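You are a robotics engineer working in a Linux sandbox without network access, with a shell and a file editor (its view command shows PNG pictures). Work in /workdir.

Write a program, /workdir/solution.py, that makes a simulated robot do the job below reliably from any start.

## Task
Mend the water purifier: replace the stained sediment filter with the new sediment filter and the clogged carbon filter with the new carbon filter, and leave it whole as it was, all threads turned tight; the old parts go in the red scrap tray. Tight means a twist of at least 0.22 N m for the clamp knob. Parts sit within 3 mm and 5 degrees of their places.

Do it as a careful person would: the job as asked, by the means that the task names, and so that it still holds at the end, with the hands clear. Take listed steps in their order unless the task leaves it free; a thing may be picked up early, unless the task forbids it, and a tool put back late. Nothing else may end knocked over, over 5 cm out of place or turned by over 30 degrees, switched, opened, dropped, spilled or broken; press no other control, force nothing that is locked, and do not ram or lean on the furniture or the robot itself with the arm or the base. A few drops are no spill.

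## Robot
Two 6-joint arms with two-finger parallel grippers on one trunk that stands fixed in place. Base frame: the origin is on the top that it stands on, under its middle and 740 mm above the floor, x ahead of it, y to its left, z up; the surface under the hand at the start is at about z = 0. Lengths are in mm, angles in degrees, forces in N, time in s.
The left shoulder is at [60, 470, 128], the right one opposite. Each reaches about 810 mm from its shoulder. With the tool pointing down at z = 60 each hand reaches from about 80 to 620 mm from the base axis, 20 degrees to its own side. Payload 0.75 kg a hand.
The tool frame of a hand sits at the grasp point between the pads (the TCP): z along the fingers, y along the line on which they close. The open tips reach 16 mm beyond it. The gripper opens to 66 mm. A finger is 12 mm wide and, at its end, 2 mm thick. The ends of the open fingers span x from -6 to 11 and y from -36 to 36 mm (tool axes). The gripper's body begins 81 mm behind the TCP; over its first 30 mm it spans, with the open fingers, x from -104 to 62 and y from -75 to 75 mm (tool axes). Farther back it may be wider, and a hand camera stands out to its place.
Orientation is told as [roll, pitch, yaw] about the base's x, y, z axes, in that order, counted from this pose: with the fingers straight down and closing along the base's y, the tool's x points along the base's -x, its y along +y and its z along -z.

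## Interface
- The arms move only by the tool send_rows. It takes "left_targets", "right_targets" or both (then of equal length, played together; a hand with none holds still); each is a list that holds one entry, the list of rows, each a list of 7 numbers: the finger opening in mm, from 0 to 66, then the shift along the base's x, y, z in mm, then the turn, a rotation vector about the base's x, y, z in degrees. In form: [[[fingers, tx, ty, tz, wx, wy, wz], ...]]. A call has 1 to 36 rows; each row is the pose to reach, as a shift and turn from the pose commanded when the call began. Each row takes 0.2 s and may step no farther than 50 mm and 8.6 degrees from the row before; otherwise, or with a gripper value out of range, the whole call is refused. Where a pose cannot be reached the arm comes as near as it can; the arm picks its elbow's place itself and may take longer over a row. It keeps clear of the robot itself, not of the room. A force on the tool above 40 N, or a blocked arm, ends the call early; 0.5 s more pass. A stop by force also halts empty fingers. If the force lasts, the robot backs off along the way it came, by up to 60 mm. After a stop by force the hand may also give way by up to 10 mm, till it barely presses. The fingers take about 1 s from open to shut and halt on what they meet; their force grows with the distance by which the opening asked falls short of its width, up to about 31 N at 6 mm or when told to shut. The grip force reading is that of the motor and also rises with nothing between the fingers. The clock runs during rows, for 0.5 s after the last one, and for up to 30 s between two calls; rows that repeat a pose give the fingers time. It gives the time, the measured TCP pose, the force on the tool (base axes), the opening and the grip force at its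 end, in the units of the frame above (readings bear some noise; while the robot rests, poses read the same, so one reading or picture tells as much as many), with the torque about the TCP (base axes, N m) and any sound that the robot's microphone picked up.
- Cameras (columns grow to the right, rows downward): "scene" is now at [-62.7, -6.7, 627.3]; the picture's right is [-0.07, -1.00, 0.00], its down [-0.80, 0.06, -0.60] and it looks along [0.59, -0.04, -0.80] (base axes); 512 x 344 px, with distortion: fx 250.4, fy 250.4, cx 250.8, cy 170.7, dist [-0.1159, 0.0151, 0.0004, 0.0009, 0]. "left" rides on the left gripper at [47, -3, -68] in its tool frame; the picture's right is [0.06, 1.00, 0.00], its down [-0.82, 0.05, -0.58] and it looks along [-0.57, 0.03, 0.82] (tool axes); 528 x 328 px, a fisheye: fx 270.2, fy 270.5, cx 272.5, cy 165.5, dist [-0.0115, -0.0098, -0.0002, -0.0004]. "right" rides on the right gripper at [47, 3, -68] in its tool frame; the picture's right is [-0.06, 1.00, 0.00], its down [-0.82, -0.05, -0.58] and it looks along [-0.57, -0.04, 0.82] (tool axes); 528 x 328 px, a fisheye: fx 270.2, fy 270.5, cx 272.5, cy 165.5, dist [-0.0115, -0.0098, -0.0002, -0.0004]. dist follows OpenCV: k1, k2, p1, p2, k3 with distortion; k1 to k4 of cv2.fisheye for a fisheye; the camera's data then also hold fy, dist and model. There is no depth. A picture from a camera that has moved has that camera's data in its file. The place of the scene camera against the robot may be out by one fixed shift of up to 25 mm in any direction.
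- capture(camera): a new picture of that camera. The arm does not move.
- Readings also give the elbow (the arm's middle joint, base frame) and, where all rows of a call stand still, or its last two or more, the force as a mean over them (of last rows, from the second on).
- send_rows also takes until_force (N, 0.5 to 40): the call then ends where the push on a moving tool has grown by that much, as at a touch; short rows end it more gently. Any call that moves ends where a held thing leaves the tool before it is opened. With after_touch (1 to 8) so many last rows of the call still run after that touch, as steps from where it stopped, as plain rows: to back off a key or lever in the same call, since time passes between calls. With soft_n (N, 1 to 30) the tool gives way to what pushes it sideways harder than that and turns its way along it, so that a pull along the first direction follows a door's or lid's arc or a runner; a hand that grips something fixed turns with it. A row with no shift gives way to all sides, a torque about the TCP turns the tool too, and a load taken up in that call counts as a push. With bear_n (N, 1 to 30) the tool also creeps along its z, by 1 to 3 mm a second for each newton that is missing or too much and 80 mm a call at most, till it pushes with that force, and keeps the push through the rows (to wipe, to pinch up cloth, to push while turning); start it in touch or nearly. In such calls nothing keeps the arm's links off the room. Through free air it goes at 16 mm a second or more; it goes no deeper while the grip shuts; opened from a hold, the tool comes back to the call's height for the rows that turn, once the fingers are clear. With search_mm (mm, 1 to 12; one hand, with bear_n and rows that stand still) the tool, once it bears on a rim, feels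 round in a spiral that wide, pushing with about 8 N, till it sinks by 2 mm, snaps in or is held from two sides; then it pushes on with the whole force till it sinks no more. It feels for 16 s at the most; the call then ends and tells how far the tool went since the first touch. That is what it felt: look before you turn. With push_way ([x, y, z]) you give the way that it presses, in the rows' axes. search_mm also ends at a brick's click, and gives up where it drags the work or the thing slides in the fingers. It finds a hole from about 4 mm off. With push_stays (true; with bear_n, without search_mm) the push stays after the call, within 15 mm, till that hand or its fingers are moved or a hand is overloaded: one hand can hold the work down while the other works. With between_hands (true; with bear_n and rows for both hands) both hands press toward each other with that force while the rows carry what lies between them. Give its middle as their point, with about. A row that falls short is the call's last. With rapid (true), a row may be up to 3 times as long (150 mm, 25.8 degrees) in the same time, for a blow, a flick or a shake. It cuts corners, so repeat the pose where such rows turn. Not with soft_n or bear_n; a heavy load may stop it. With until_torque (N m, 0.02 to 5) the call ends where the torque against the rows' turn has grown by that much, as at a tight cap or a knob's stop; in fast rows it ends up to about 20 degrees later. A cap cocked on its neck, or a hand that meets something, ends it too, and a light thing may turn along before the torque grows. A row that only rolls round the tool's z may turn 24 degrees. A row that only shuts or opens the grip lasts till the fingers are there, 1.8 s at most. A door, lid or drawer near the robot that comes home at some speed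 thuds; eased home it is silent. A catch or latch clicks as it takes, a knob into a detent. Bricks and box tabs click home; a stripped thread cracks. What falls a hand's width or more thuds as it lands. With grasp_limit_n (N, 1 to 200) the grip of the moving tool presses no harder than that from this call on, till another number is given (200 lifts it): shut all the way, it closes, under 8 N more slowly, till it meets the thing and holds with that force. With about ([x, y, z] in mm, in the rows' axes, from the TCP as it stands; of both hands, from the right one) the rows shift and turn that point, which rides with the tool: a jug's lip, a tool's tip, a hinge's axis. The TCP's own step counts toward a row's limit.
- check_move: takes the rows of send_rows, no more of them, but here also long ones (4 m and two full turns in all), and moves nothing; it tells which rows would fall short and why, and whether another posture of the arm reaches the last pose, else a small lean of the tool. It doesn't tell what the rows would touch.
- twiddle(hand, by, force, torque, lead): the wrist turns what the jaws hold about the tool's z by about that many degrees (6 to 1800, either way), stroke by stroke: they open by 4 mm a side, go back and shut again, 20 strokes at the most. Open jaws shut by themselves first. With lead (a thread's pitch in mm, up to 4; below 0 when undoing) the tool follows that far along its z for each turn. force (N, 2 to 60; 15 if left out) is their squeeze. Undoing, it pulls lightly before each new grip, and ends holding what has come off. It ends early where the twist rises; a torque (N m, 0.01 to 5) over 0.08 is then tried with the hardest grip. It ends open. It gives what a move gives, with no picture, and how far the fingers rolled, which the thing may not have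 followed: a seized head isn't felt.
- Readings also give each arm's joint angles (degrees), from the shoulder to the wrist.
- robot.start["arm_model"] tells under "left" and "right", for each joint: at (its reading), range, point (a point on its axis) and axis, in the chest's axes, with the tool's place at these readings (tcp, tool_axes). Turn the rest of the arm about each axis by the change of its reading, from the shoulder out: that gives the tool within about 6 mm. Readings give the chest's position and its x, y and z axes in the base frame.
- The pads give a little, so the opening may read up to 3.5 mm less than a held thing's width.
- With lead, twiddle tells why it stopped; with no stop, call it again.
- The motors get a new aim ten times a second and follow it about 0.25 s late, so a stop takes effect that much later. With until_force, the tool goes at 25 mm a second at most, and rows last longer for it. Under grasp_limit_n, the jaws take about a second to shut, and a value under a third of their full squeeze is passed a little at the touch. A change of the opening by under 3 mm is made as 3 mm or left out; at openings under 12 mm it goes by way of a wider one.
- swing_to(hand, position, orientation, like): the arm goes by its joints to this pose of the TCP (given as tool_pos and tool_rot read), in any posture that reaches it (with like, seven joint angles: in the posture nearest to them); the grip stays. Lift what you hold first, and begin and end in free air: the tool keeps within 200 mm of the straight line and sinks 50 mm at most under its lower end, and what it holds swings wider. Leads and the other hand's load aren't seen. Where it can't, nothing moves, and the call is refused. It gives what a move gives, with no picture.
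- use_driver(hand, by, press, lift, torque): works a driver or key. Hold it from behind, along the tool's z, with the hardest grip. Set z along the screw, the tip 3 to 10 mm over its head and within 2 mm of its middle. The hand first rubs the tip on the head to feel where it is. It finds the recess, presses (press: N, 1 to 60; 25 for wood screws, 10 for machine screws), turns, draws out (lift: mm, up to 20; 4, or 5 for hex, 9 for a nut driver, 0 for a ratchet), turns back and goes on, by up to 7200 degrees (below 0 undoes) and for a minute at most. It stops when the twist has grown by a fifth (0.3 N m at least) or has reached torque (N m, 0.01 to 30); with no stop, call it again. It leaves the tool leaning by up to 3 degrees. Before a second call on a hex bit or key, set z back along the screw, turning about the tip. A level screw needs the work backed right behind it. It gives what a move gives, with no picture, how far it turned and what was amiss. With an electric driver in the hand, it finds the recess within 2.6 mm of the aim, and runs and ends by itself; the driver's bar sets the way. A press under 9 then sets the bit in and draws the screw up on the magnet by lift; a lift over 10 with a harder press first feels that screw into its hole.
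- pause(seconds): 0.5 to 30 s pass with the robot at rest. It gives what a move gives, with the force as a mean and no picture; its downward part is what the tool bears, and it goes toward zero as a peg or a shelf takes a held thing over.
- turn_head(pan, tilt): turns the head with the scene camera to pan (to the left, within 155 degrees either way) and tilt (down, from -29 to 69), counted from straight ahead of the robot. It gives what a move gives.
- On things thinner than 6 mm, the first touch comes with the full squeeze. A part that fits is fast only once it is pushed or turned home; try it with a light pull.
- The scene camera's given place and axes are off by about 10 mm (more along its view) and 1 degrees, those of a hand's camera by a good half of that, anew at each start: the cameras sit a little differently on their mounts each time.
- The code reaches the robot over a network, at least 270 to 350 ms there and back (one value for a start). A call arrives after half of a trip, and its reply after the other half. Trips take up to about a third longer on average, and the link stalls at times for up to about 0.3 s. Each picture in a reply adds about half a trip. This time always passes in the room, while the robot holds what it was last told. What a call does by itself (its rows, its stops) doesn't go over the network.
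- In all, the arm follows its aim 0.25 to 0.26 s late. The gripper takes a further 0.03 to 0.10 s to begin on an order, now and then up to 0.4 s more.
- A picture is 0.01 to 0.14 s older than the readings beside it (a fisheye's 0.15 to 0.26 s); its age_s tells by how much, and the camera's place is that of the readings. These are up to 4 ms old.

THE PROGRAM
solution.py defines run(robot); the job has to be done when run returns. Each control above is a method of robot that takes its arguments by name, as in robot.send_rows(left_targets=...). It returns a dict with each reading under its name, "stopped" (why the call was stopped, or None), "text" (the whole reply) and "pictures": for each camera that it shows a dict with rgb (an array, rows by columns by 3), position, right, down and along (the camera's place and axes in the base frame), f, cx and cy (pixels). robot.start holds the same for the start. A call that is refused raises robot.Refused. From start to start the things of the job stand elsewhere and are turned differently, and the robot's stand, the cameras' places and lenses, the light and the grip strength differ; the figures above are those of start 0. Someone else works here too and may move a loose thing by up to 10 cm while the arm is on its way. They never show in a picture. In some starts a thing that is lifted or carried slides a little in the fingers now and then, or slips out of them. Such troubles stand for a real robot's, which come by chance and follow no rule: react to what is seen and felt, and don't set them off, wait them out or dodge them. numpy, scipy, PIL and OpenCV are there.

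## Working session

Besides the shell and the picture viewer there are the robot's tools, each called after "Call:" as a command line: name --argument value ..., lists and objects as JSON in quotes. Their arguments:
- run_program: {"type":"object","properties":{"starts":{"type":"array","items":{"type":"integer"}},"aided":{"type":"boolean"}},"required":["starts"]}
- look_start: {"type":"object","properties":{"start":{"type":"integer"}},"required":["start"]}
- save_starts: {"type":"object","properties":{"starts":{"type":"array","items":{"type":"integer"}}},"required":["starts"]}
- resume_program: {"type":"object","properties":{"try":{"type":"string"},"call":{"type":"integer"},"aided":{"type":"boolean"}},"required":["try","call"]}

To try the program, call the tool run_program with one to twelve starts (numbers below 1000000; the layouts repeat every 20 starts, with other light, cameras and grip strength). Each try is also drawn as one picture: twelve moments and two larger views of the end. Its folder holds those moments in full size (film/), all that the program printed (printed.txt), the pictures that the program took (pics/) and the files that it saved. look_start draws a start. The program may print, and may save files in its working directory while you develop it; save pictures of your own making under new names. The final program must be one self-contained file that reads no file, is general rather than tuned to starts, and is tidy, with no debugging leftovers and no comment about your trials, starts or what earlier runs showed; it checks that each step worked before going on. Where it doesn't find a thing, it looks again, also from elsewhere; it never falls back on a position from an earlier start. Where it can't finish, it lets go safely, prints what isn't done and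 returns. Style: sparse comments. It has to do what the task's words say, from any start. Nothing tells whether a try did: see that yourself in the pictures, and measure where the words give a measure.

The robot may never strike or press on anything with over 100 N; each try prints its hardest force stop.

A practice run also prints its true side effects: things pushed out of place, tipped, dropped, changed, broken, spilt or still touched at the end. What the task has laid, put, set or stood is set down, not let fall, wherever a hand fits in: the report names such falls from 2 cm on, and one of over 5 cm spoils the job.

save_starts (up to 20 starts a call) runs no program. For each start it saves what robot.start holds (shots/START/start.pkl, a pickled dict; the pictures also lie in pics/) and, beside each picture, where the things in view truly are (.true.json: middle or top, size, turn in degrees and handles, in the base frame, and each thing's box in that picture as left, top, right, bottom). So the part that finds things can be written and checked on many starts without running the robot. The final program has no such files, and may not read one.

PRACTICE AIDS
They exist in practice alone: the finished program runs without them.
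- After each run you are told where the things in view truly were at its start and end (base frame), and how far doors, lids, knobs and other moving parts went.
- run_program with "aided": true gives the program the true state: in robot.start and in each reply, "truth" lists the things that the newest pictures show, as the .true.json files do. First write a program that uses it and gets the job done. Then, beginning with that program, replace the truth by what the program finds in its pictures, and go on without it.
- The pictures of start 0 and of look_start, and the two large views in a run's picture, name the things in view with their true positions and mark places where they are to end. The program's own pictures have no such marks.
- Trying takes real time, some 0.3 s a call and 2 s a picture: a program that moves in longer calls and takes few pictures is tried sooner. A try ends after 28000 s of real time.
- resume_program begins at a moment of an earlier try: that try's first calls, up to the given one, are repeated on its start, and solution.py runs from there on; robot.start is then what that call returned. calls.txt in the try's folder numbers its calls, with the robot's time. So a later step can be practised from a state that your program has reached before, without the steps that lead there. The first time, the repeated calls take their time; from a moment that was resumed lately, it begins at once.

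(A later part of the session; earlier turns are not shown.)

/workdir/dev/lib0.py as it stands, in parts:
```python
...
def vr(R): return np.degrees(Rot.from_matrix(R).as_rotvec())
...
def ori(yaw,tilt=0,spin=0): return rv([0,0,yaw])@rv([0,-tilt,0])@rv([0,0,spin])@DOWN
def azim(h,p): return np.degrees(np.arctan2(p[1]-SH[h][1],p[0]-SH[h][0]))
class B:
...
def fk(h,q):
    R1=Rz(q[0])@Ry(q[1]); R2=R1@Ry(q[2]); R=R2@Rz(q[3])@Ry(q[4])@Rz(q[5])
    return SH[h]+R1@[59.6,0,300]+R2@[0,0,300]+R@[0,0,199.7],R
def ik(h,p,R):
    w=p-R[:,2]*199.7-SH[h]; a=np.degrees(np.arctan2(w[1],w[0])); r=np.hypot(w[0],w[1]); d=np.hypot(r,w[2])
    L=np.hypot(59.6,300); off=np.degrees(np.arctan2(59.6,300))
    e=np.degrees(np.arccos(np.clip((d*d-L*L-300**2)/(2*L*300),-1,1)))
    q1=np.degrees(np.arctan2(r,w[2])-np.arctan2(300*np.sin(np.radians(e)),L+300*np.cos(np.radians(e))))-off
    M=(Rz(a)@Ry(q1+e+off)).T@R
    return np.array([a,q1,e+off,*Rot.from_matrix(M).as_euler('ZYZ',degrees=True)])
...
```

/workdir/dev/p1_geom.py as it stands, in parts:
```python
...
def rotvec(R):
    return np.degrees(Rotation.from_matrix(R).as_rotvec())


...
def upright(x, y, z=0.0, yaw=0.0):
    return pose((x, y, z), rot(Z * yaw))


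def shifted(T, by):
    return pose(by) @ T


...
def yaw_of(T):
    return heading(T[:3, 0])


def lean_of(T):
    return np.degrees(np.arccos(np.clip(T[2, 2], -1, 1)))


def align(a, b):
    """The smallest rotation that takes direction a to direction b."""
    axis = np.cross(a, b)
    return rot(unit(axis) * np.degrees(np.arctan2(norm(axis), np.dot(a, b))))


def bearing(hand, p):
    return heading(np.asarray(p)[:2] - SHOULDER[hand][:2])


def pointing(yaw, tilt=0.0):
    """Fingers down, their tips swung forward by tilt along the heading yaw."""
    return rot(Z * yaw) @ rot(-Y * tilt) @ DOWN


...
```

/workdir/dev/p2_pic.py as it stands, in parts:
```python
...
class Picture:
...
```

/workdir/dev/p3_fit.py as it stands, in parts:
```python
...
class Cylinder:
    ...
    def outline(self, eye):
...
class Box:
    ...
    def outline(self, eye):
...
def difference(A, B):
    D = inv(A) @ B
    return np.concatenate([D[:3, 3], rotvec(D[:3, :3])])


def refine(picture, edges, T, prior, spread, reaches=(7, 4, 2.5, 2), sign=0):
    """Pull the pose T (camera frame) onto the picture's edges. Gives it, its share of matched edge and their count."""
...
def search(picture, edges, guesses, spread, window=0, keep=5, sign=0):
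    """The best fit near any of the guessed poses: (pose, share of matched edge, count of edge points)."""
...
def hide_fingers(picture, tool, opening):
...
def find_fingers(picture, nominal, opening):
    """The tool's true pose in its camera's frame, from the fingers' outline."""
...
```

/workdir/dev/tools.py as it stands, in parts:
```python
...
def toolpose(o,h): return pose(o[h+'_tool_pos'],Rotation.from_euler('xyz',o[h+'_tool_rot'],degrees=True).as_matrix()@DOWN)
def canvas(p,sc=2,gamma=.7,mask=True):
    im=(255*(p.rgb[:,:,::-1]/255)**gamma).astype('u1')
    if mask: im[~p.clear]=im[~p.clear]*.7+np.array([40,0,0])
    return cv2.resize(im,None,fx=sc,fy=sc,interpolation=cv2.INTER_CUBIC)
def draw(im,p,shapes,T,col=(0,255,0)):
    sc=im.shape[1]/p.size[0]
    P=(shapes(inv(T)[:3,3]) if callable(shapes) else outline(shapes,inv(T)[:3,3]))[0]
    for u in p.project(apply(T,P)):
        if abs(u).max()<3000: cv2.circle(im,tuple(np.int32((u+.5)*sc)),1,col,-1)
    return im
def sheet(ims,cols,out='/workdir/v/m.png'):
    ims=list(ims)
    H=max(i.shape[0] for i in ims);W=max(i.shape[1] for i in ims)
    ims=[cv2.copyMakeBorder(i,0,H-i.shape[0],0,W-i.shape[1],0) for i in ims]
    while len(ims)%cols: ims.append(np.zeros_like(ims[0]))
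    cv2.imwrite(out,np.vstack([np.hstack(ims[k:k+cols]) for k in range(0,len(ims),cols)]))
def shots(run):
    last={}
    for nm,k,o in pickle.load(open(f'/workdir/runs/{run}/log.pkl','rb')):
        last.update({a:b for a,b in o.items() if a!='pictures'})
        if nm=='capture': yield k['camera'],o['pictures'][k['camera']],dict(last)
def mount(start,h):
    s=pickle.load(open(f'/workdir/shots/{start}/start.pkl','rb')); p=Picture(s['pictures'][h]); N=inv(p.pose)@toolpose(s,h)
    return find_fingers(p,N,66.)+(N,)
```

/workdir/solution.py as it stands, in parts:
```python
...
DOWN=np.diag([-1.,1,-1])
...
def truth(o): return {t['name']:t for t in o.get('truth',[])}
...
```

View /workdir/v/m.png

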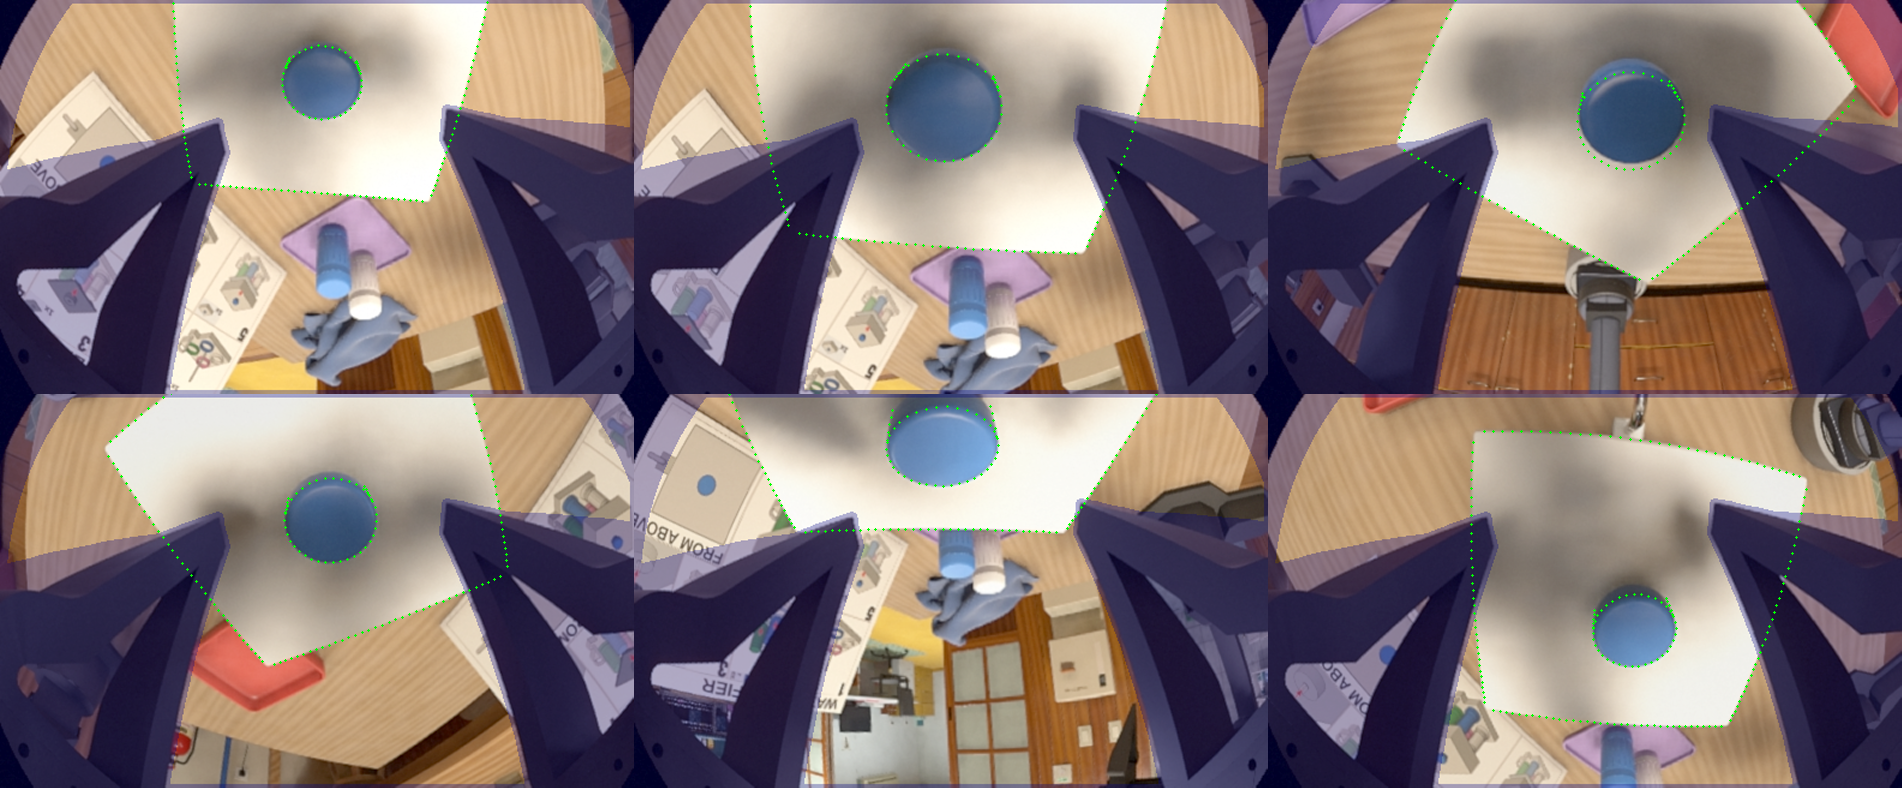

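```bash
cd /workdir; cat >> dev/tools.py <<'E'
def tune(build,x0,views,steps=(2,1,.5,.25),spread=(15,15,15,5,5,5),fixed=()):
    """views: [picture,T]; coordinate search on model sizes"""
    x=dict(x0)
    def cost(x,upd=False):
        m=build(**x);s=0
        for v in views:
            T,q,n=refine(v[0],lambda e:outline(m,e),v[1],v[1],spread,reaches=(4,2.5))
            s+=q
            if upd: v[1]=T
        return s/len(views)
    best=cost(x,True)
    for st in steps:
        for rep in range(2):
            ch=False
            for k in x:
                if k in fixed: continue
                for sg in (1,-1):
                    while True:
                        y={**x,k:x[k]+sg*st}; c=cost(y)
                        if c>best+1e-4: x=y;best=max(c,cost(x,True));ch=True
                        else: break
            if not ch: break
        print(st,x,round(best,4))
    return x
E
cat > dev/a4.py <<'E'
exec(open('/workdir/dev/tools.py').read())
def build(h,r,r2,h2): return [Box(75,-58,0,edges='top'),Cylinder(r,0,h,edges='top side',solid=False),Cylinder(r2,0,h2,edges='side')]
def build(h,r): return [Box(75,-58,0,edges='top'),Cylinder(r,0,h,edges='top side')]
M=mount(6,'right')[0]; W=upright(268,1,179,-125); V=[]
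for h,d,o in list(shots('007_start6'))[12:]:
    p=Picture(d); hide_fingers(p,M,66); Tr=toolpose(o,h); G=M@inv(Tr)@W
    m=build(24,17)
    T,q,n=search(p,lambda e:outline(m,e),[G],[15,15,15,5,5,5],40); V.append([p,T,Tr,o[h+'_joint angles']])
x=tune(build,dict(h=24,r=17),V); m=build(**x); W=upright(268,1,203-x['h'],-125);ims=[]
for p,T,Tr,q in V:
    Tt=W@inv(T)@M
    print(q,'dp',Tt[:3,3]-Tr[:3,3],'base',rotvec(Tt[:3,:3]@Tr[:3,:3].T))
    ims.append(draw(canvas(p,2),p,m,T)[:400,330:760])
sheet([ims[i] for i in (0,1,3,7,6,9,10,11)],4)
E
time python3 dev/a4.py
```

```text
2 {'h': 20, 'r': 17} 0.922
1 {'h': 20, 'r': 17} 0.922
0.5 {'h': 20, 'r': 17} 0.922
0.25 {'h': 19.75, 'r': 17} 0.9239
[65.9, 42.3, 0.0, 17.7, -0.3, 119.4, -0.8] dp [-3.19 10.34 10.25] base [ 3.24 -1.4  -2.03]
[66.2, 39.6, 0.0, 31.6, -0.2, 109.9, 0.0] dp [-3.71  9.61  5.33] base [ 2.47 -1.14 -2.  ]
[65.9, 40.7, 0.0, 25.1, 2.0, 114.6, -59.5] dp [-5.64  9.22  5.45] base [ 2.21 -0.73 -1.96]
[65.6, 40.5, 0.0, 28.6, 1.3, 112.0, -120.1] dp [-6.57  7.56  5.11] base [ 1.97 -0.76 -2.09]
[66.4, 40.2, 0.0, 27.8, -1.6, 112.8, -60.9] dp [-5.64  9.41  5.22] base [ 2.35 -0.8  -1.83]
[66.7, 40.2, 0.0, 28.1, -1.7, 112.9, 0.2] dp [-3.45  9.43  5.61] base [ 2.53 -1.15 -1.99]
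[66.7, 40.1, 0.0, 29.4, -1.5, 111.4, 59.9] dp [-2.11  7.96  5.11] base [ 2.57 -1.53 -2.01]
[66.9, 40.4, 0.0, 25.9, -2.1, 114.2, 120.0] dp [-3.14  5.48  5.34] base [ 2.17 -1.37 -1.86]
[66.1, 43.0, 0.0, 22.8, 1.4, 116.4, 0.8] dp [-3.73  9.28  5.13] base [ 2.41 -1.09 -2.1 ]
[66.0, 22.5, 0.0, 61.3, 0.2, 82.2, -0.5] dp [-4.15  8.72  8.26] base [ 2.81 -0.86 -1.89]
[65.9, 10.6, 0.0, 80.9, 0.2, 58.3, -0.2] dp [-4.82  7.12 10.65] base [ 3.2  -0.42 -1.36]
[64.4, 39.1, 0.0, 29.8, -0.6, 125.0, -2.4] dp [-3.96  8.91  2.55] base [ 2.22 -1.57 -2.08]
real	0m3.234s
user	0m3.233s
sys	0m0.192s
```

View /workdir/v/m.png

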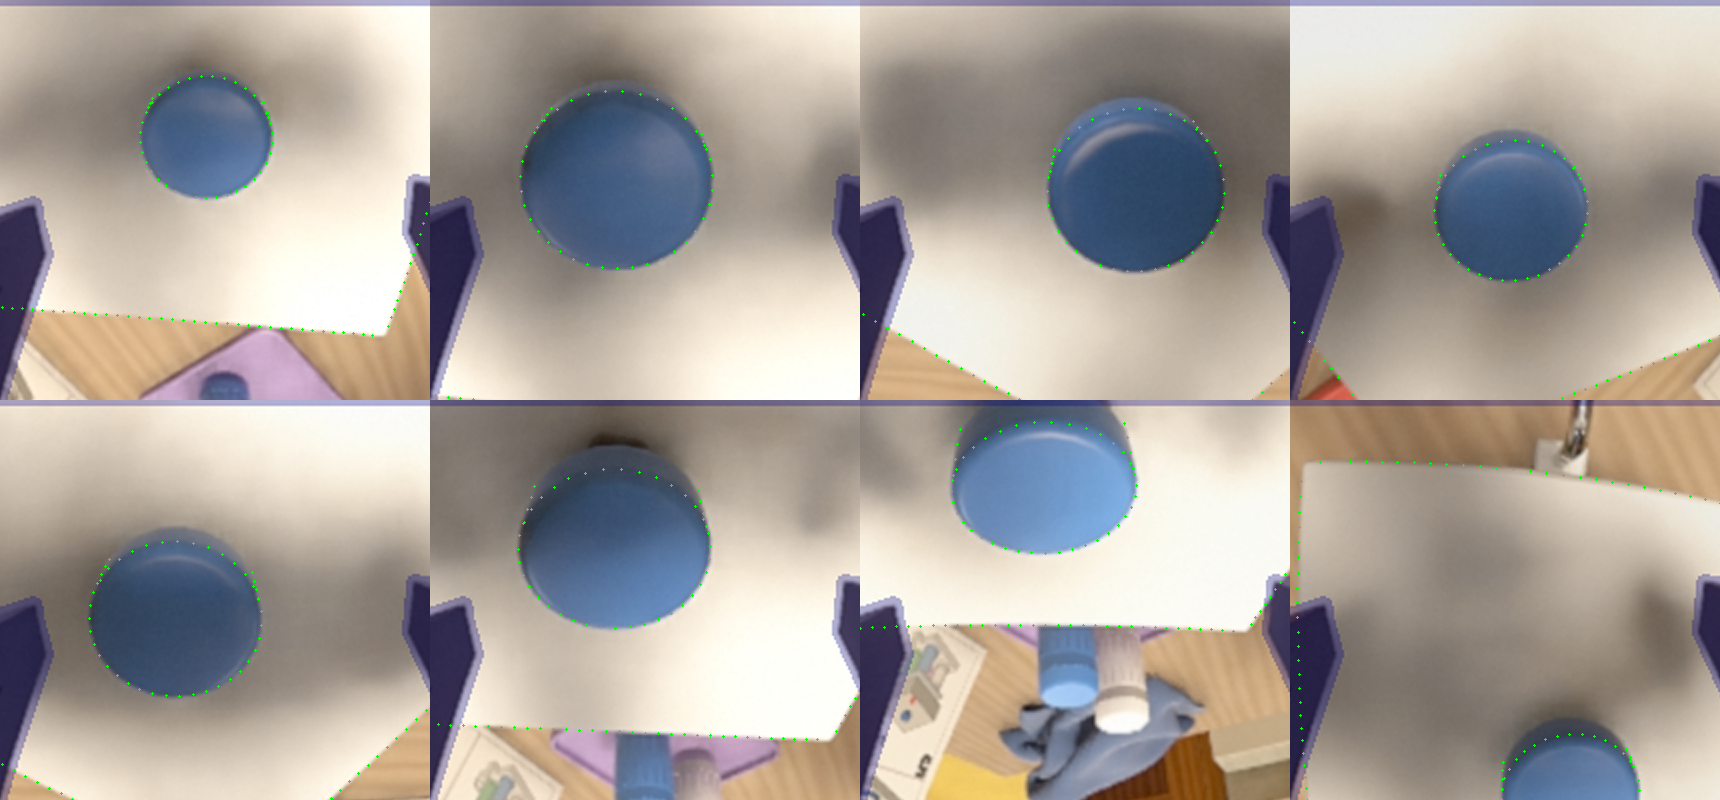

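```bash
cd /workdir; cat > dev/p4_parts.py <<'E'
# ---------------------------------------------------------------- the parts

COVER = [Box(75, 0, 56.5), Cylinder(17, 63, 76.25, edges='top side')]
HEAD = [Box(70, 7, 13, edges='top'), Cylinder(18, 13, 33, edges='top side')]
KNOB = [Cylinder(18, 0, 21, edges='top side')]
HEAD_KNOB = [Box(70, 7, 13, edges='top'), Cylinder(18, 13, 33, edges=''), Cylinder(18, 33, 54, edges='top')]


def edges_of(shapes):
    return lambda eye: outline(shapes, eye)


E
cat > dev/p5_hand.py <<'E'
# ---------------------------------------------------------------- the hands

class Trouble(Exception):
    pass


class Hand:
    """One arm. Its pose is the reading, corrected by what its camera has shown of level things."""

    def __init__(self, robot, name, readings):
        self.robot, self.name, self.readings = robot, name, readings
        self.side = 1 if name == 'left' else -1
        self.opening = 66.0
        self.skew = np.eye(3)
        self.rise = 0.0
        self.mount = inv(Picture(robot.start['pictures'][name]).pose) @ self.reading

    def read(self, key):
        return np.asarray(self.readings[f'{self.name}_{key}'], float)

    def call(self, control, **arguments):
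        reply = getattr(self.robot, control)(**arguments)
        self.readings.update(reply)
        return reply

    @property
    def reading(self):
        return pose(self.read('tool_pos'), Rotation.from_euler('xyz', self.read('tool_rot'), degrees=True).as_matrix() @ DOWN)

    @property
    def width(self):
        return float(self.read('gripper_width'))

    def about_wrist(self, T, skew, rise):
        wrist = T[:3, 3] - T[:3, 2] * WRIST_TO_TCP
        swing = rot(Z * bearing(self.name, wrist))
        R = swing @ skew @ swing.T @ T[:3, :3]
        return pose(wrist + R[:, 2] * WRIST_TO_TCP + Z * rise, R)

    @property
    def pose(self):
        return self.about_wrist(self.reading, self.skew, self.rise)

    def level(self, seen, height):
        """Correct the pose by a level thing at a known height, seen at this pose in the tool frame."""
        T = self.reading
        swing = rot(Z * bearing(self.name, T[:3, 3] - T[:3, 2] * WRIST_TO_TCP))
        self.skew = swing.T @ align((T @ seen)[:3, 2], Z) @ swing
        self.rise += height - (self.pose @ seen)[2, 3]

    def send(self, path, **options):
        """Play tool poses as rows, counted from where the tool now is."""
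        now = self.reading
        rows = []
        for T in path:
            T = self.about_wrist(T, self.skew.T, -self.rise)
            rows.append([self.opening, *(T[:3, 3] - now[:3, 3]), *rotvec(T[:3, :3] @ now[:3, :3].T)])
        return self.call('send_rows', **{f'{self.name}_targets': [np.round(rows, 3).tolist()]}, **options)

    def go(self, target, step=25.0, **options):
        start = self.pose
        shift, turn = target[:3, 3] - start[:3, 3], rotvec(target[:3, :3] @ start[:3, :3].T)
        n = int(np.clip(np.ceil(1.3 * max(norm(shift) / step, norm(turn) / 6.5)), 1, 35))
        s = np.arange(1, n + 1) / n
        s = s - 0.3 * np.sin(2 * np.pi * s) / (2 * np.pi)
        return self.send([pose(start[:3, 3] + shift * k, rot(turn * k) @ start[:3, :3]) for k in (*s, 1.0)], **options)

    def miss(self, target):
        D = difference(self.pose, target)
        return norm(D[:3]), norm(D[3:])

    def settle(self, target, within=0.7, tries=6, step=25.0):
        for _ in range(tries):
            distance, angle = self.miss(target)
            if distance < within and angle < within:
                break
            self.go(target, step)

    def grip(self, opening, **options):
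        self.opening = float(opening)
        return self.send([self.pose] * 3, **options)

    def picture(self):
        picture = Picture(self.robot.capture(camera=self.name)['pictures'][self.name])
        hide_fingers(picture, self.mount, self.width)
        return picture

    def calibrate(self):
        picture = Picture(self.robot.capture(camera=self.name)['pictures'][self.name])
        mount, share = find_fingers(picture, inv(picture.pose) @ self.reading, self.width)
        self.mount = mount
        return share

    def fit(self, picture, shapes, guesses, spread, window=0):
        """The fit of a model near guessed base poses, as its pose in the tool frame, and its matched share."""
        to_camera = self.mount @ inv(self.pose)
        T, share, count = search(picture, edges_of(shapes), [to_camera @ guess for guess in guesses], spread, window)
        return inv(self.mount) @ T, share if count >= 25 else 0.0


E
cat > dev/dbg.py <<'E'
import pickle
np.set_printoptions(precision=1,suppress=True,linewidth=200)
class Spy:
    def __init__(s,r): s.r=r; s.start=r.start; s.Refused=r.Refused; s.log=[]; s.truth={t['name']:t for t in r.start.get('truth',[])}; s.last=dict(r.start)
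    def __getattr__(s,n):
        f=getattr(s.r,n)
        def g(**k):
            o=f(**k); s.last.update(o)
            if n=='capture': s.truth={t['name']:t for t in o.get('truth',[])}
            s.log.append((n,k,o))
            if o.get('stopped'): print('   STOP',len(s.log),o['stopped'][:70])
            return o
        return g
    def save(s): pickle.dump(s.log,open('log.pkl','wb'))
    def tr(s,*names):
        print('    TRUE',*[f"{n[:14]} {t.get('centre')} y{t.get('yaw')} t{t.get('tilt')};" for n,t in s.truth.items() if any(k in n for k in names)])
def show(h,tag=''):
    T=h.pose
    print(tag,'#%d t%.0f'%(len(h.robot.log),h.readings['time_s']),h.name,T[:3,3],'z',T[:3,2]*57.3,'q6',h.read('joint angles')[6],'F',h.read('contact_force'),'Tz %.2f'%h.read('torque')[2],'w',h.width,h.read('grasp_force'))
def see(h,shapes,guess,window=40,level=True):
    p=h.picture(); S,q=h.fit(p,shapes,[guess],[15,15,15,5,5,5],window)
    if level and q>.5: h.level(S,guess[2,3])
    W=h.pose@S
    print('   see q%.2f'%q,W[:3,3],'yaw %.1f lean %.1f'%(yaw_of(W),lean_of(W)),'skew',rotvec(h.skew),'rise %.1f'%h.rise,'in tool',S[:3,3])
    return W
def setup(robot,state=None):
    r=Spy(robot); rd=dict(robot.start)
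    if 'pictures' not in robot.start or 'left' not in robot.start['pictures']:
        r.start=dict(robot.start); r.start['pictures']={h:robot.capture(camera=h)['pictures'][h] for h in SHOULDER}
    L,R=Hand(r,'left',rd),Hand(r,'right',rd)
    if state:
        for h in (L,R): h.mount,h.skew,h.rise,h.opening=[np.array(x) if isinstance(x,list) else x for x in state[h.name]]
    return r,L,R
def dump(*hs): pickle.dump({h.name:[h.mount.tolist(),h.skew.tolist(),float(h.rise),h.opening] for h in hs},open('state.pkl','wb'))
def home(h): 
    p=np.array([250,h.side*400,300]); return pose(p,pointing(bearing(h.name,p)))
def at(h,W,z,tilt=0,back=0):
    R=pointing(bearing(h.name,W[:3,3]),tilt); return pose(np.r_[W[:2,3],z]-R[:,2]*back,R)
E
cat > mk.sh <<'E'
#!/bin/bash
# mk.sh script [run with state.pkl]
cd /workdir; cat dev/p[0-5]_*.py dev/dbg.py > solution.py
if [ -n "$2" ]; then python3 -c "import pickle;print('STATE=',pickle.load(open('runs/$2/state.pkl','rb')))" >> solution.py; fi
cat dev/$1.py >> solution.py
E
chmod +x mk.sh
cat > dev/e7.py <<'E'
def run(robot):
    r,L,R=setup(robot)
    c=r.truth['purifier cover']; W=upright(*c['centre'][:2],125,c['yaw'])
    for h in (L,R): h.go(home(h)); print(h.calibrate())
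    h=L
    h.go(at(h,W,205,10,45)); W=see(h,COVER,W)
    h.settle(at(h,W,205,10,25),1.5); W=see(h,COVER,W,10)
    h.settle(at(h,W,205,10),step=8); W=see(h,COVER,W,0); show(h)
    h.grip(0); show(h,'grip'); see(h,COVER,W,0,False)
    h.go(shifted(h.pose,Z*62),8); see(h,COVER,shifted(W,Z*62),0,False); r.tr('cover')
    h.go(pose([70,200,265],pointing(-88,10))); h.go(pose([70,200,95],pointing(-88,10)))
    h.go(pose([70,200,70],pointing(-88,10)),4,until_force=6); show(h,'down')
    h.grip(66); h.go(shifted(h.pose,Z*60)); h.picture(); r.tr('cover'); h.go(home(h))
    h=R; W=shifted(W,-Z*6)
    h.go(at(h,W,215)); W=see(h,HEAD_KNOB,W)
    for s in (0,60,120,-60,-120,0):
        h.settle(at(h,W,205)@pose(R=rot(Z*s)),1.5); see(h,HEAD_KNOB,W,10,s==0)
    h.go(at(h,W,190,30,40)); see(h,HEAD_KNOB,W,20,False)
    h.go(at(h,W,170,45,60)); see(h,HEAD_KNOB,W,20,False)
    h.go(at(h,W,215)); 
    h.settle(at(h,W,195)); W=see(h,HEAD_KNOB,W,10)
    dump(L,R); r.save()
E
./mk.sh e7
```

```text
(no output)
```

Call:
run_program --starts '[1]' --aided true

```text
start 1: the program ran to its end; ended at 126 s after 78 calls; force stops 0; side effects: none; picture: runs/009_start1/film.png
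truly, at the start (base frame, mm): water purifier middle [259.0, -27.0, 83.0], turned -49.0 degrees; new sediment filter middle [346.0, 339.0, 54.0], turned -90.0 degrees; new carbon filter middle [346.0, 267.0, 54.0], turned -90.0 degrees; mineral filter middle [245.0, 48.0, 76.0], turned -49.0 degrees; purifier cover middle [241.0, -6.0, 164.0], turned -49.0 degrees; stained sediment filter middle [188.0, -2.0, 76.0], turned -49.0 degrees; clogged carbon filter middle [238.0, -59.0, 76.0], turned -49.0 degrees; scrap top [324.0, -295.0, 4.0], turned -111.0 degrees; red scrap tray middle [324.0, -295.0, 15.0], turned -111.0 degrees; purple spares tray middle [346.0, 303.0, 7.0], turned -90.0 degrees; purifier leaflet middle [545.0, -5.0, 133.0], turned -89.0 degrees
truly, at the end (base frame, mm): water purifier middle [259.0, -27.0, 83.0], turned -49.0 degrees; new sediment filter middle [346.0, 339.0, 54.0], turned -90.0 degrees; new carbon filter middle [346.0, 267.0, 54.0], turned -90.0 degrees; mineral filter middle [245.0, 48.0, 76.0], turned -49.0 degrees; filter head middle [241.0, -6.0, 135.0], turned -49.0 degrees; purifier cover middle [69.0, 198.0, 39.0], turned -68.0 degrees; clamp knob middle [241.0, -6.0, 162.0], turned -49.0 degrees; stained sediment filter middle [188.0, -2.0, 76.0], turned -49.0 degrees; clogged carbon filter middle [238.0, -59.0, 76.0], turned -49.0 degrees; scrap top [324.0, -295.0, 4.0], turned -111.0 degrees; purifier leaflet middle [545.0, -5.0, 133.0], turned -89.0 degrees; purple spares tray middle [346.0, 303.0, 7.0], turned -90.0 degrees; red scrap tray middle [324.0, -295.0, 15.0], turned -111.0 degrees; blue shorts middle [461.0, 528.0, 34.0], its own corners (two of the hem, then the upper outer ends) [[471.0, 574.0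, 1.0], [342.0, 565.0, 1.0], [343.0, 460.0, 6.0], [491.0, 435.0, 2.0]], the middle of its top edge [385.0, 508.0, 1.0], 18% lying open
0.9867494701254944
0.9360236150071458
   see q0.89 [241.8 -11.3 125. ] yaw -53.2 lean 0.0 skew [-1.5 -2.6 -0. ] rise 5.6 in tool [ 16.7   3.2 124. ]
   see q0.85 [242.5 -10.8 125. ] yaw -53.2 lean 0.0 skew [-1.4 -2.6  0. ] rise 5.7 in tool [ 14.7   0.8 105. ]
   see q0.80 [243.1 -12.  125. ] yaw -53.2 lean 0.0 skew [-1.4 -2.8 -0. ] rise 5.6 in tool [13.2  1.7 78.5]
 #15 t25 left [241.1 -11.8 204.6] z [  3.6  -9.4 -56.4] q6 -0.2 F [ 3.5 -9.9  2. ] Tz 0.03 w 66.0 0.1
grip #16 t28 left [241.1  -8.8 204.7] z [  3.2  -8.7 -56.5] q6 -0.1 F [0.1 1.3 0. ] Tz 0.02 w 32.8 33.7
   see q0.82 [242.5 -11.4 125.1] yaw -52.6 lean 0.3 skew [-1.4 -2.8 -0. ] rise 5.6 in tool [10.1  0.6 79. ]
   see q0.29 [244.4 -10.7 187.6] yaw -53.0 lean 0.7 skew [-1.4 -2.8 -0. ] rise 5.6 in tool [11.9  3.7 83.4]
    TRUE purifier cover [241.0, -5.0, 231.0] y-49.0 t1;
   STOP 22 stopped in row 9 (left hand): the force on the tool changed by as much
down #22 t42 left [ 69.7 198.1  80.6] z [  0.6 -10.9 -56.3] q6 1.3 F [ 0.3 -3.1 -0.6] Tz 0.01 w 32.8 32.7
    TRUE purifier cover [69.0, 198.0, 39.0] y-68.0 t0;
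   see q0.91 [248.6 -12.1 119. ] yaw -50.2 lean 0.0 skew [-0.5 -2.  -0. ] rise -1.6 in tool [ 3.3 -0.5 88.4]
   see q0.90 [248.5 -12.  119. ] yaw -50.1 lean 0.0 skew [-0.4 -2.  -0. ] rise -1.7 in tool [ 1.  -0.  85.8]
   see q0.87 [246.4  -9.8 118.6] yaw -49.8 lean 0.4 skew [-0.4 -2.  -0. ] rise -1.7 in tool [ 1.8  3.1 86.2]
   see q0.88 [247.4  -6.4 119.2] yaw -50.0 lean 0.5 skew [-0.4 -2.  -0. ] rise -1.7 in tool [ 6.8  2.3 82.6]
   see q0.87 [250.7  -5.8 119. ] yaw -50.0 lean 0.3 skew [-0.4 -2.  -0. ] rise -1.7 in tool [ 8.3 -6.8 90.5]
   see q0.88 [250.7  -5.6 119. ] yaw -50.1 lean 0.4 skew [-0.4 -2.  -0. ] rise -1.7 in tool [  9.2 -12.9  90.1]
   see q0.91 [248.8 -12.3 119. ] yaw -50.2 lean 0.0 skew [-0.6 -2.   0. ] rise -1.7 in tool [-0.3  0.  89.9]
   see q0.81 [248.4 -12.6 116.4] yaw -50.6 lean 1.0 skew [-0.6 -2.   0. ] rise -1.7 in tool [37.3  2.6 98.1]
   see q0.79 [248.5 -12.3 114.9] yaw -51.4 lean 1.1 skew [-0.6 -2.   0. ] rise -1.7 in tool [ 38.8  -0.6 101. ]
   see q0.89 [249.4 -12.1 119. ] yaw -50.2 lean 0.0 skew [-0.6 -2.1  0. ] rise -1.0 in tool [ 3.1  0.  78. ]
```

```bash
cd /workdir; cat > dev/trace.py <<'E'
exec(open('/workdir/dev/tools.py').read())
np.set_printoptions(precision=1)
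L=pickle.load(open(f'runs/{sys.argv[1]}/log.pkl','rb')); prev={}
for i,(n,k,o) in enumerate(L,1):
    if n!='send_rows': 
        if int(sys.argv[2])<=i<=int(sys.argv[3]): print(i,n)
        continue
    h=[a for a in k if a.endswith('targets')][0][:-8]; rows=np.array(k[h+'_targets'][0]); T=toolpose(o,h)
    if int(sys.argv[2])<=i<=int(sys.argv[3]) and h in prev:
        P=prev[h]; sw=rot(-Z*bearing(h,T[:3,3]))
        print(i,h[0],len(rows),'t%.1f'%o['time_s'],'cmd',sw@rows[-1,1:4],sw@rows[-1,4:],'got',sw@(T[:3,3]-P[:3,3]),sw@rotvec(T[:3,:3]@P[:3,:3].T),'F',sw@o[h+'_contact_force'],'w',o[h+'_gripper_width'],(o['stopped'] or '')[:20])
    prev[h]=T
E
python3 dev/trace.py 009_start1 5 20; python3 dev/trace.py 009_start1 70 78
```

```text
5 l 22 t14.2 cmd [ 365.6 -154.8  -56.8] [  5.3  -9.  -48.9] got [ 359.9 -151.3  -64. ] [  4.9  -8.3 -48.3] F [-10.4  -0.9  -3.4] w 66.0 
6 capture
7 l 3 t16.3 cmd [  4.9   0.2 -19.8] [ 1.5  1.9 -0.7] got [  5.1   0.5 -18.6] [ 1.2  1.9 -0.7] F [-7.   0.5 -2.9] w 66.0 
8 capture
9 l 6 t18.8 cmd [  3.9   0.3 -25.9] [0.2 0.  0.1] got [  5.   -0.3 -23.7] [-0.  -0.6 -0.1] F [1.1 1.  2. ] w 66.0 
10 l 2 t20.0 cmd [-1.1  0.7 -2.2] [0.2 0.6 0.2] got [-1.4  0.5 -5.4] [0.5 1.2 0.1] F [-6.1  0.3 -1.6] w 66.0 
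11 l 2 t21.2 cmd [0.2 0.1 3.2] [-0.3 -0.6  0.1] got [-0.  -0.3  0. ] [0. 0. 0.] F [-3.6  0.7 -1.9] w 66.0 
12 l 2 t22.5 cmd [0.3 0.5 3.2] [-0.3 -0.6  0.1] got [ 2.3 -0.7  0.4] [-0.2 -0.7 -0. ] F [ 5.5 -0.1  0.9] w 66.0 
13 l 2 t23.8 cmd [-2.   1.1  2.8] [-0.1  0.1  0.2] got [-0.6 -0.1 -0.1] [ 0.   0.1 -0. ] F [11.  -1.3  2.9] w 66.0 
14 l 2 t25.0 cmd [-1.5  1.2  2.9] [-0.1  0.   0.2] got [-1.7 -0.3  2.5] [0.  0.1 0. ] F [10.5 -0.3  2. ] w 66.0 
15 capture
16 l 3 t27.6 cmd [0. 0. 0.] [0. 0. 0.] got [-2.8  1.1  0.2] [-0.2  0.8  0.3] F [-1.2  0.6  0. ] w 32.8 
17 capture
18 l 12 t31.3 cmd [ 0.  0. 62.] [0. 0. 0.] got [ 0.5 -0.9 67.1] [-0.1 -0.5 -0. ] F [-13.2  -0.8  -9.1] w 32.8 
19 capture
20 l 16 t35.8 cmd [-219.8 -152.1   -6.9] [  0.3  -0.1 -18.9] got [-217.9 -148.5   -0.6] [  0.3  -0.9 -18.8] F [4.8 1.1 0.4] w 32.8 
70 capture
71 r 11 t117.8 cmd [42.4 -0.4  6.4] [ 0.5 45.1  0.6] got [41.4  4.1  8.7] [ 0.5 44.7  1. ] F [-11.5   0.9  -4.8] w 66.0 
72 r 3 t119.3 cmd [  1.   -4.4 -22.3] [-0.1  0.4 -0.4] got [  3.5  -3.4 -18.7] [-0.  -0.1 -0.3] F [4.1 0.8 3.2] w 66.0 
73 r 2 t120.5 cmd [-2.5 -1.  -3.6] [-0.1  0.5 -0.1] got [-2.6 -1.3 -8. ] [-0.2  1.1  0. ] F [ 0.4  0.4 -0.5] w 66.0 
74 r 2 t121.7 cmd [0.1 0.3 4.4] [ 0.1 -0.6 -0.1] got [-0.9 -0.2  0.1] [ 0.   0.2 -0. ] F [ 2.   0.2 -0.7] w 66.0 
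75 r 2 t122.9 cmd [1.  0.4 4.3] [ 0.1 -0.8 -0.1] got [0.4 0.1 1.3] [-0.  -0.2 -0.1] F [-3.  -0.6 -4.7] w 66.0 
76 r 2 t124.1 cmd [0.6 0.4 3. ] [ 0.1 -0.6  0. ] got [ 0.9 -0.1  1. ] [ 0.2 -0.4 -0. ] F [ 1.1  0.1 -3.2] w 66.0 
77 r 2 t125.3 cmd [-0.3  0.4  2. ] [-0.1 -0.2  0. ] got [ 1.7 -0.1  3.2] [-0.1 -1.  -0.1] F [9.6 0.1 1.6] w 66.0 
78 capture
```

```bash
cd /workdir; cat > dev/e8.py <<'E'
def run(robot):
    b=B(robot); h='right'; rng=np.random.default_rng(1)
    pc,Rc=b.pose(h); out=[]
    def cmd(qs):
        nonlocal pc,Rc
        rows=[]
        for q in qs:
            p,R=fk(h,q); rows.append([66.,*map(float,p-pc),*map(float,vr(R@Rc.T))])
        o=robot.send_rows(right_targets=[rows]); b.last.update(o); pc,Rc=p,R
        return ik(h,*b.pose(h)),o[h+'_contact_force']
    P=np.array([230,-20,245.]); q0=ik(h,P,ori(azim(h,P),8)); qs=ik(h,pc,Rc)
    cmd([qs+(q0-qs)*i/20 for i in range(1,21)]); qp=q0
    alt=lambda amps,rep:[a*(-1)**i for i,a in enumerate(amps) for _ in range(rep)]
    M={'plain':[0],'hold':[0]*8,'d1':alt(np.linspace(.6,.05,12),1),'d1big':alt(np.linspace(1.0,.05,16),1),'d2':alt(np.linspace(.5,.05,8),2),'d2small':alt(np.linspace(.35,.1,8),2)}
    for name,seq in M.items():
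        E=[];Fs=[];EP=[]
        for i in range(10):
            q=q0+rng.normal(size=6)*[.6,.6,1,.6,.6,.6]
            qm,F=cmd([(q+qp)/2,q]+[q+a*np.array([1,1,-1,1,-1,1]) for a in seq]+[q]); qp=q
            E.append(qm-q);Fs.append(F);EP.append(fk(h,qm)[0]-fk(h,q)[0])
        np.set_printoptions(precision=2)
        print(name,'mean',np.mean(E,0),'std',np.std(E,0),'pos std',np.std(EP,0),'F std',np.std(Fs,0))
E
cat dev/lib0.py dev/e8.py > solution.py
```

```text
(no output)
```

Call:
run_program --starts '[0]' --aided true

```text
start 0: the program ran to its end; ended at 227 s after 61 calls; force stops 0; side effects: none; picture: runs/010_start0/film.png
truly, at the start (base frame, mm): water purifier middle [245.0, -114.0, 83.0], turned -132.0 degrees; new sediment filter middle [299.0, 289.0, 54.0], turned -87.0 degrees; new carbon filter middle [302.0, 217.0, 54.0], turned -87.0 degrees; membrane filter middle [267.0, -147.0, 76.0], turned -132.0 degrees; mineral filter middle [318.0, -91.0, 76.0], turned -132.0 degrees; purifier cover middle [264.0, -94.0, 164.0], turned -132.0 degrees; stained sediment filter middle [261.0, -40.0, 76.0], turned -132.0 degrees; clogged carbon filter middle [210.0, -96.0, 76.0], turned -132.0 degrees; scrap top [302.0, -334.0, 4.0], turned -90.0 degrees; red scrap tray middle [302.0, -334.0, 15.0], turned -90.0 degrees; blue shorts middle [461.0, 478.0, 34.0], its own corners (two of the hem, then the upper outer ends) [[471.0, 524.0, 1.0], [342.0, 515.0, 1.0], [343.0, 410.0, 6.0], [491.0, 385.0, 2.0]], the middle of its top edge [385.0, 458.0, 1.0], 18% lying open; purple spares tray middle [300.0, 253.0, 7.0], turned -87.0 degrees; purifier leaflet middle [549.0, -86.0, 133.0], turned -90.0 degrees
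truly, at the end (base frame, mm): water purifier middle [245.0, -114.0, 83.0], turned -132.0 degrees; new sediment filter middle [299.0, 289.0, 54.0], turned -87.0 degrees; new carbon filter middle [302.0, 217.0, 54.0], turned -87.0 degrees; mineral filter middle [318.0, -91.0, 76.0], turned -132.0 degrees; purifier cover middle [264.0, -94.0, 164.0], turned -132.0 degrees; stained sediment filter middle [261.0, -40.0, 76.0], turned -132.0 degrees; clogged carbon filter middle [210.0, -96.0, 76.0], turned -132.0 degrees; scrap top [302.0, -334.0, 4.0], turned -90.0 degrees; blue shorts middle [461.0, 478.0, 34.0], its own corners (two of the hem, then the upper outer ends) [[471.0, 524.0, 1.0], [342.0, 515.0, 1.0], [343.0, 410.0, 6.0], [491.0, 385.0, 2.0]], the middle of its top edge [385.0, 458.0, 1.0], 18% lying open; purifier leaflet middle [549.0, -86.0, 133.0], turned -90.0 degrees; purple spares tray middle [300.0, 253.0, 7.0], turned -87.0 degrees; red scrap tray middle [302.0, -334.0, 15.0], turned -90.0 degrees
plain mean [-0.25  0.4   0.59  0.43 -0.29 -0.15] std [0.24 0.58 0.33 0.23 0.22 0.2 ] pos std [2.23 1.42 3.85] F std [1.22 3.22 1.93]
hold mean [-0.16  0.27  0.59  0.44 -0.22 -0.12] std [0.26 0.24 0.38 0.17 0.25 0.28] pos std [2.06 1.06 2.27] F std [1.44 3.59 2.4 ]
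d1 mean [-0.1   0.4   0.69  0.46 -0.27 -0.04] std [0.08 0.23 0.22 0.05 0.16 0.14] pos std [0.85 0.58 1.58] F std [0.79 2.02 1.63]
d1big mean [-0.15  0.48  0.45  0.43 -0.18 -0.11] std [0.06 0.19 0.16 0.07 0.16 0.09] pos std [0.54 0.66 1.51] F std [1.28 3.77 1.96]
d2 mean [-0.15  0.52  0.39  0.43 -0.08 -0.07] std [0.08 0.22 0.3  0.08 0.23 0.12] pos std [0.78 0.74 1.78] F std [1.76 3.71 2.09]
d2small mean [-0.19  0.52  0.59  0.46 -0.19 -0.1 ] std [0.09 0.24 0.25 0.11 0.2  0.13] pos std [0.77 0.84 1.61] F std [2.08 4.56 2.58]
```

```bash
cd /workdir; cat > dev/a5.py <<'E'
exec(open('/workdir/dev/tools.py').read())
def build(zp,r,rb,zb): return [Box(70,zp-6,zp,edges='top'),Cylinder(rb,zp,zb,edges='foot side'),Cylinder(r,33,54,edges='top side')]
M=mount(1,'right')[0]; W=upright(247,-8,119,-50); V=[]
x=dict(zp=13,r=18,rb=18,zb=33)
for h,d,o in list(shots('009_start1'))[-10:]:
    p=Picture(d); hide_fingers(p,M,66); Tr=toolpose(o,h); G=M@inv(Tr)@W
    m=HEAD_KNOB
    T,q,n=search(p,lambda e:outline(m,e),[G],[15,15,15,5,5,5],40); V.append([p,T,Tr,o[h+'_joint angles']])
x=tune(build,x,V,fixed=['zb']); m=build(**x); W=upright(241,-6,119,-49);ims=[]
for p,T,Tr,q in V:
    Tt=W@inv(T)@M
    print(q,'dp',Tt[:3,3]-Tr[:3,3],'base',rotvec(Tt[:3,:3]@Tr[:3,:3].T))
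    ims.append(draw(canvas(p,2,.5),p,m,T)[:460,250:850])
sheet([ims[i] for i in (0,2,4,7,8,9)],3)
E
time python3 dev/a5.py
```

```text
2 {'zp': 15, 'r': 18, 'rb': 18, 'zb': 33} 0.7985
1 {'zp': 14, 'r': 18, 'rb': 17, 'zb': 33} 0.814
0.5 {'zp': 14, 'r': 18, 'rb': 17, 'zb': 33} 0.814
0.25 {'zp': 14, 'r': 18, 'rb': 16.75, 'zb': 33} 0.8143
[67.9, 28.5, 0.0, 52.8, 0.0, 99.5, 0.3] dp [-3.61 11.69 -0.71] base [ 1.81 -1.25  1.07]
[67.6, 29.7, 0.0, 51.3, 0.5, 101.1, -0.1] dp [-3.57 11.54 -1.05] base [ 1.81 -1.18  1.02]
[67.6, 29.4, 0.0, 51.7, 0.5, 101.1, 60.1] dp [-1.88  8.95 -0.79] base [ 2.13 -1.39  0.89]
[67.5, 29.6, 0.0, 52.0, 0.4, 100.8, 119.9] dp [-3.1   6.35 -1.12] base [ 1.78 -1.72  0.98]
[67.5, 29.9, 0.0, 50.0, -0.7, 102.6, 175.2] dp [-5.81  6.15 -0.94] base [ 1.56 -1.47  0.94]
[66.5, 30.0, 0.0, 49.9, -0.3, 102.7, 175.2] dp [-5.66  5.9  -0.91] base [ 1.57 -1.58  0.94]
[67.7, 29.1, 0.0, 51.4, 0.4, 101.3, -0.2] dp [-3.45 11.62 -1.  ] base [ 1.79 -1.26  1.05]
[67.4, 4.2, 0.0, 91.0, 0.3, 57.3, 0.1] dp [-4.79 12.03  4.7 ] base [ 1.25 -1.9   1.16]
[67.6, -7.6, 0.0, 112.4, 0.9, 32.1, -0.2] dp [-3.9  10.53  7.95] base [ 1.14 -1.53  1.83]
[67.6, 28.7, 0.0, 54.5, 0.6, 98.0, 0.1] dp [-3.7  11.59 -0.2 ] base [ 1.83 -1.32  1.08]
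real	0m6.206s
user	0m5.922s
sys	0m0.317s
```

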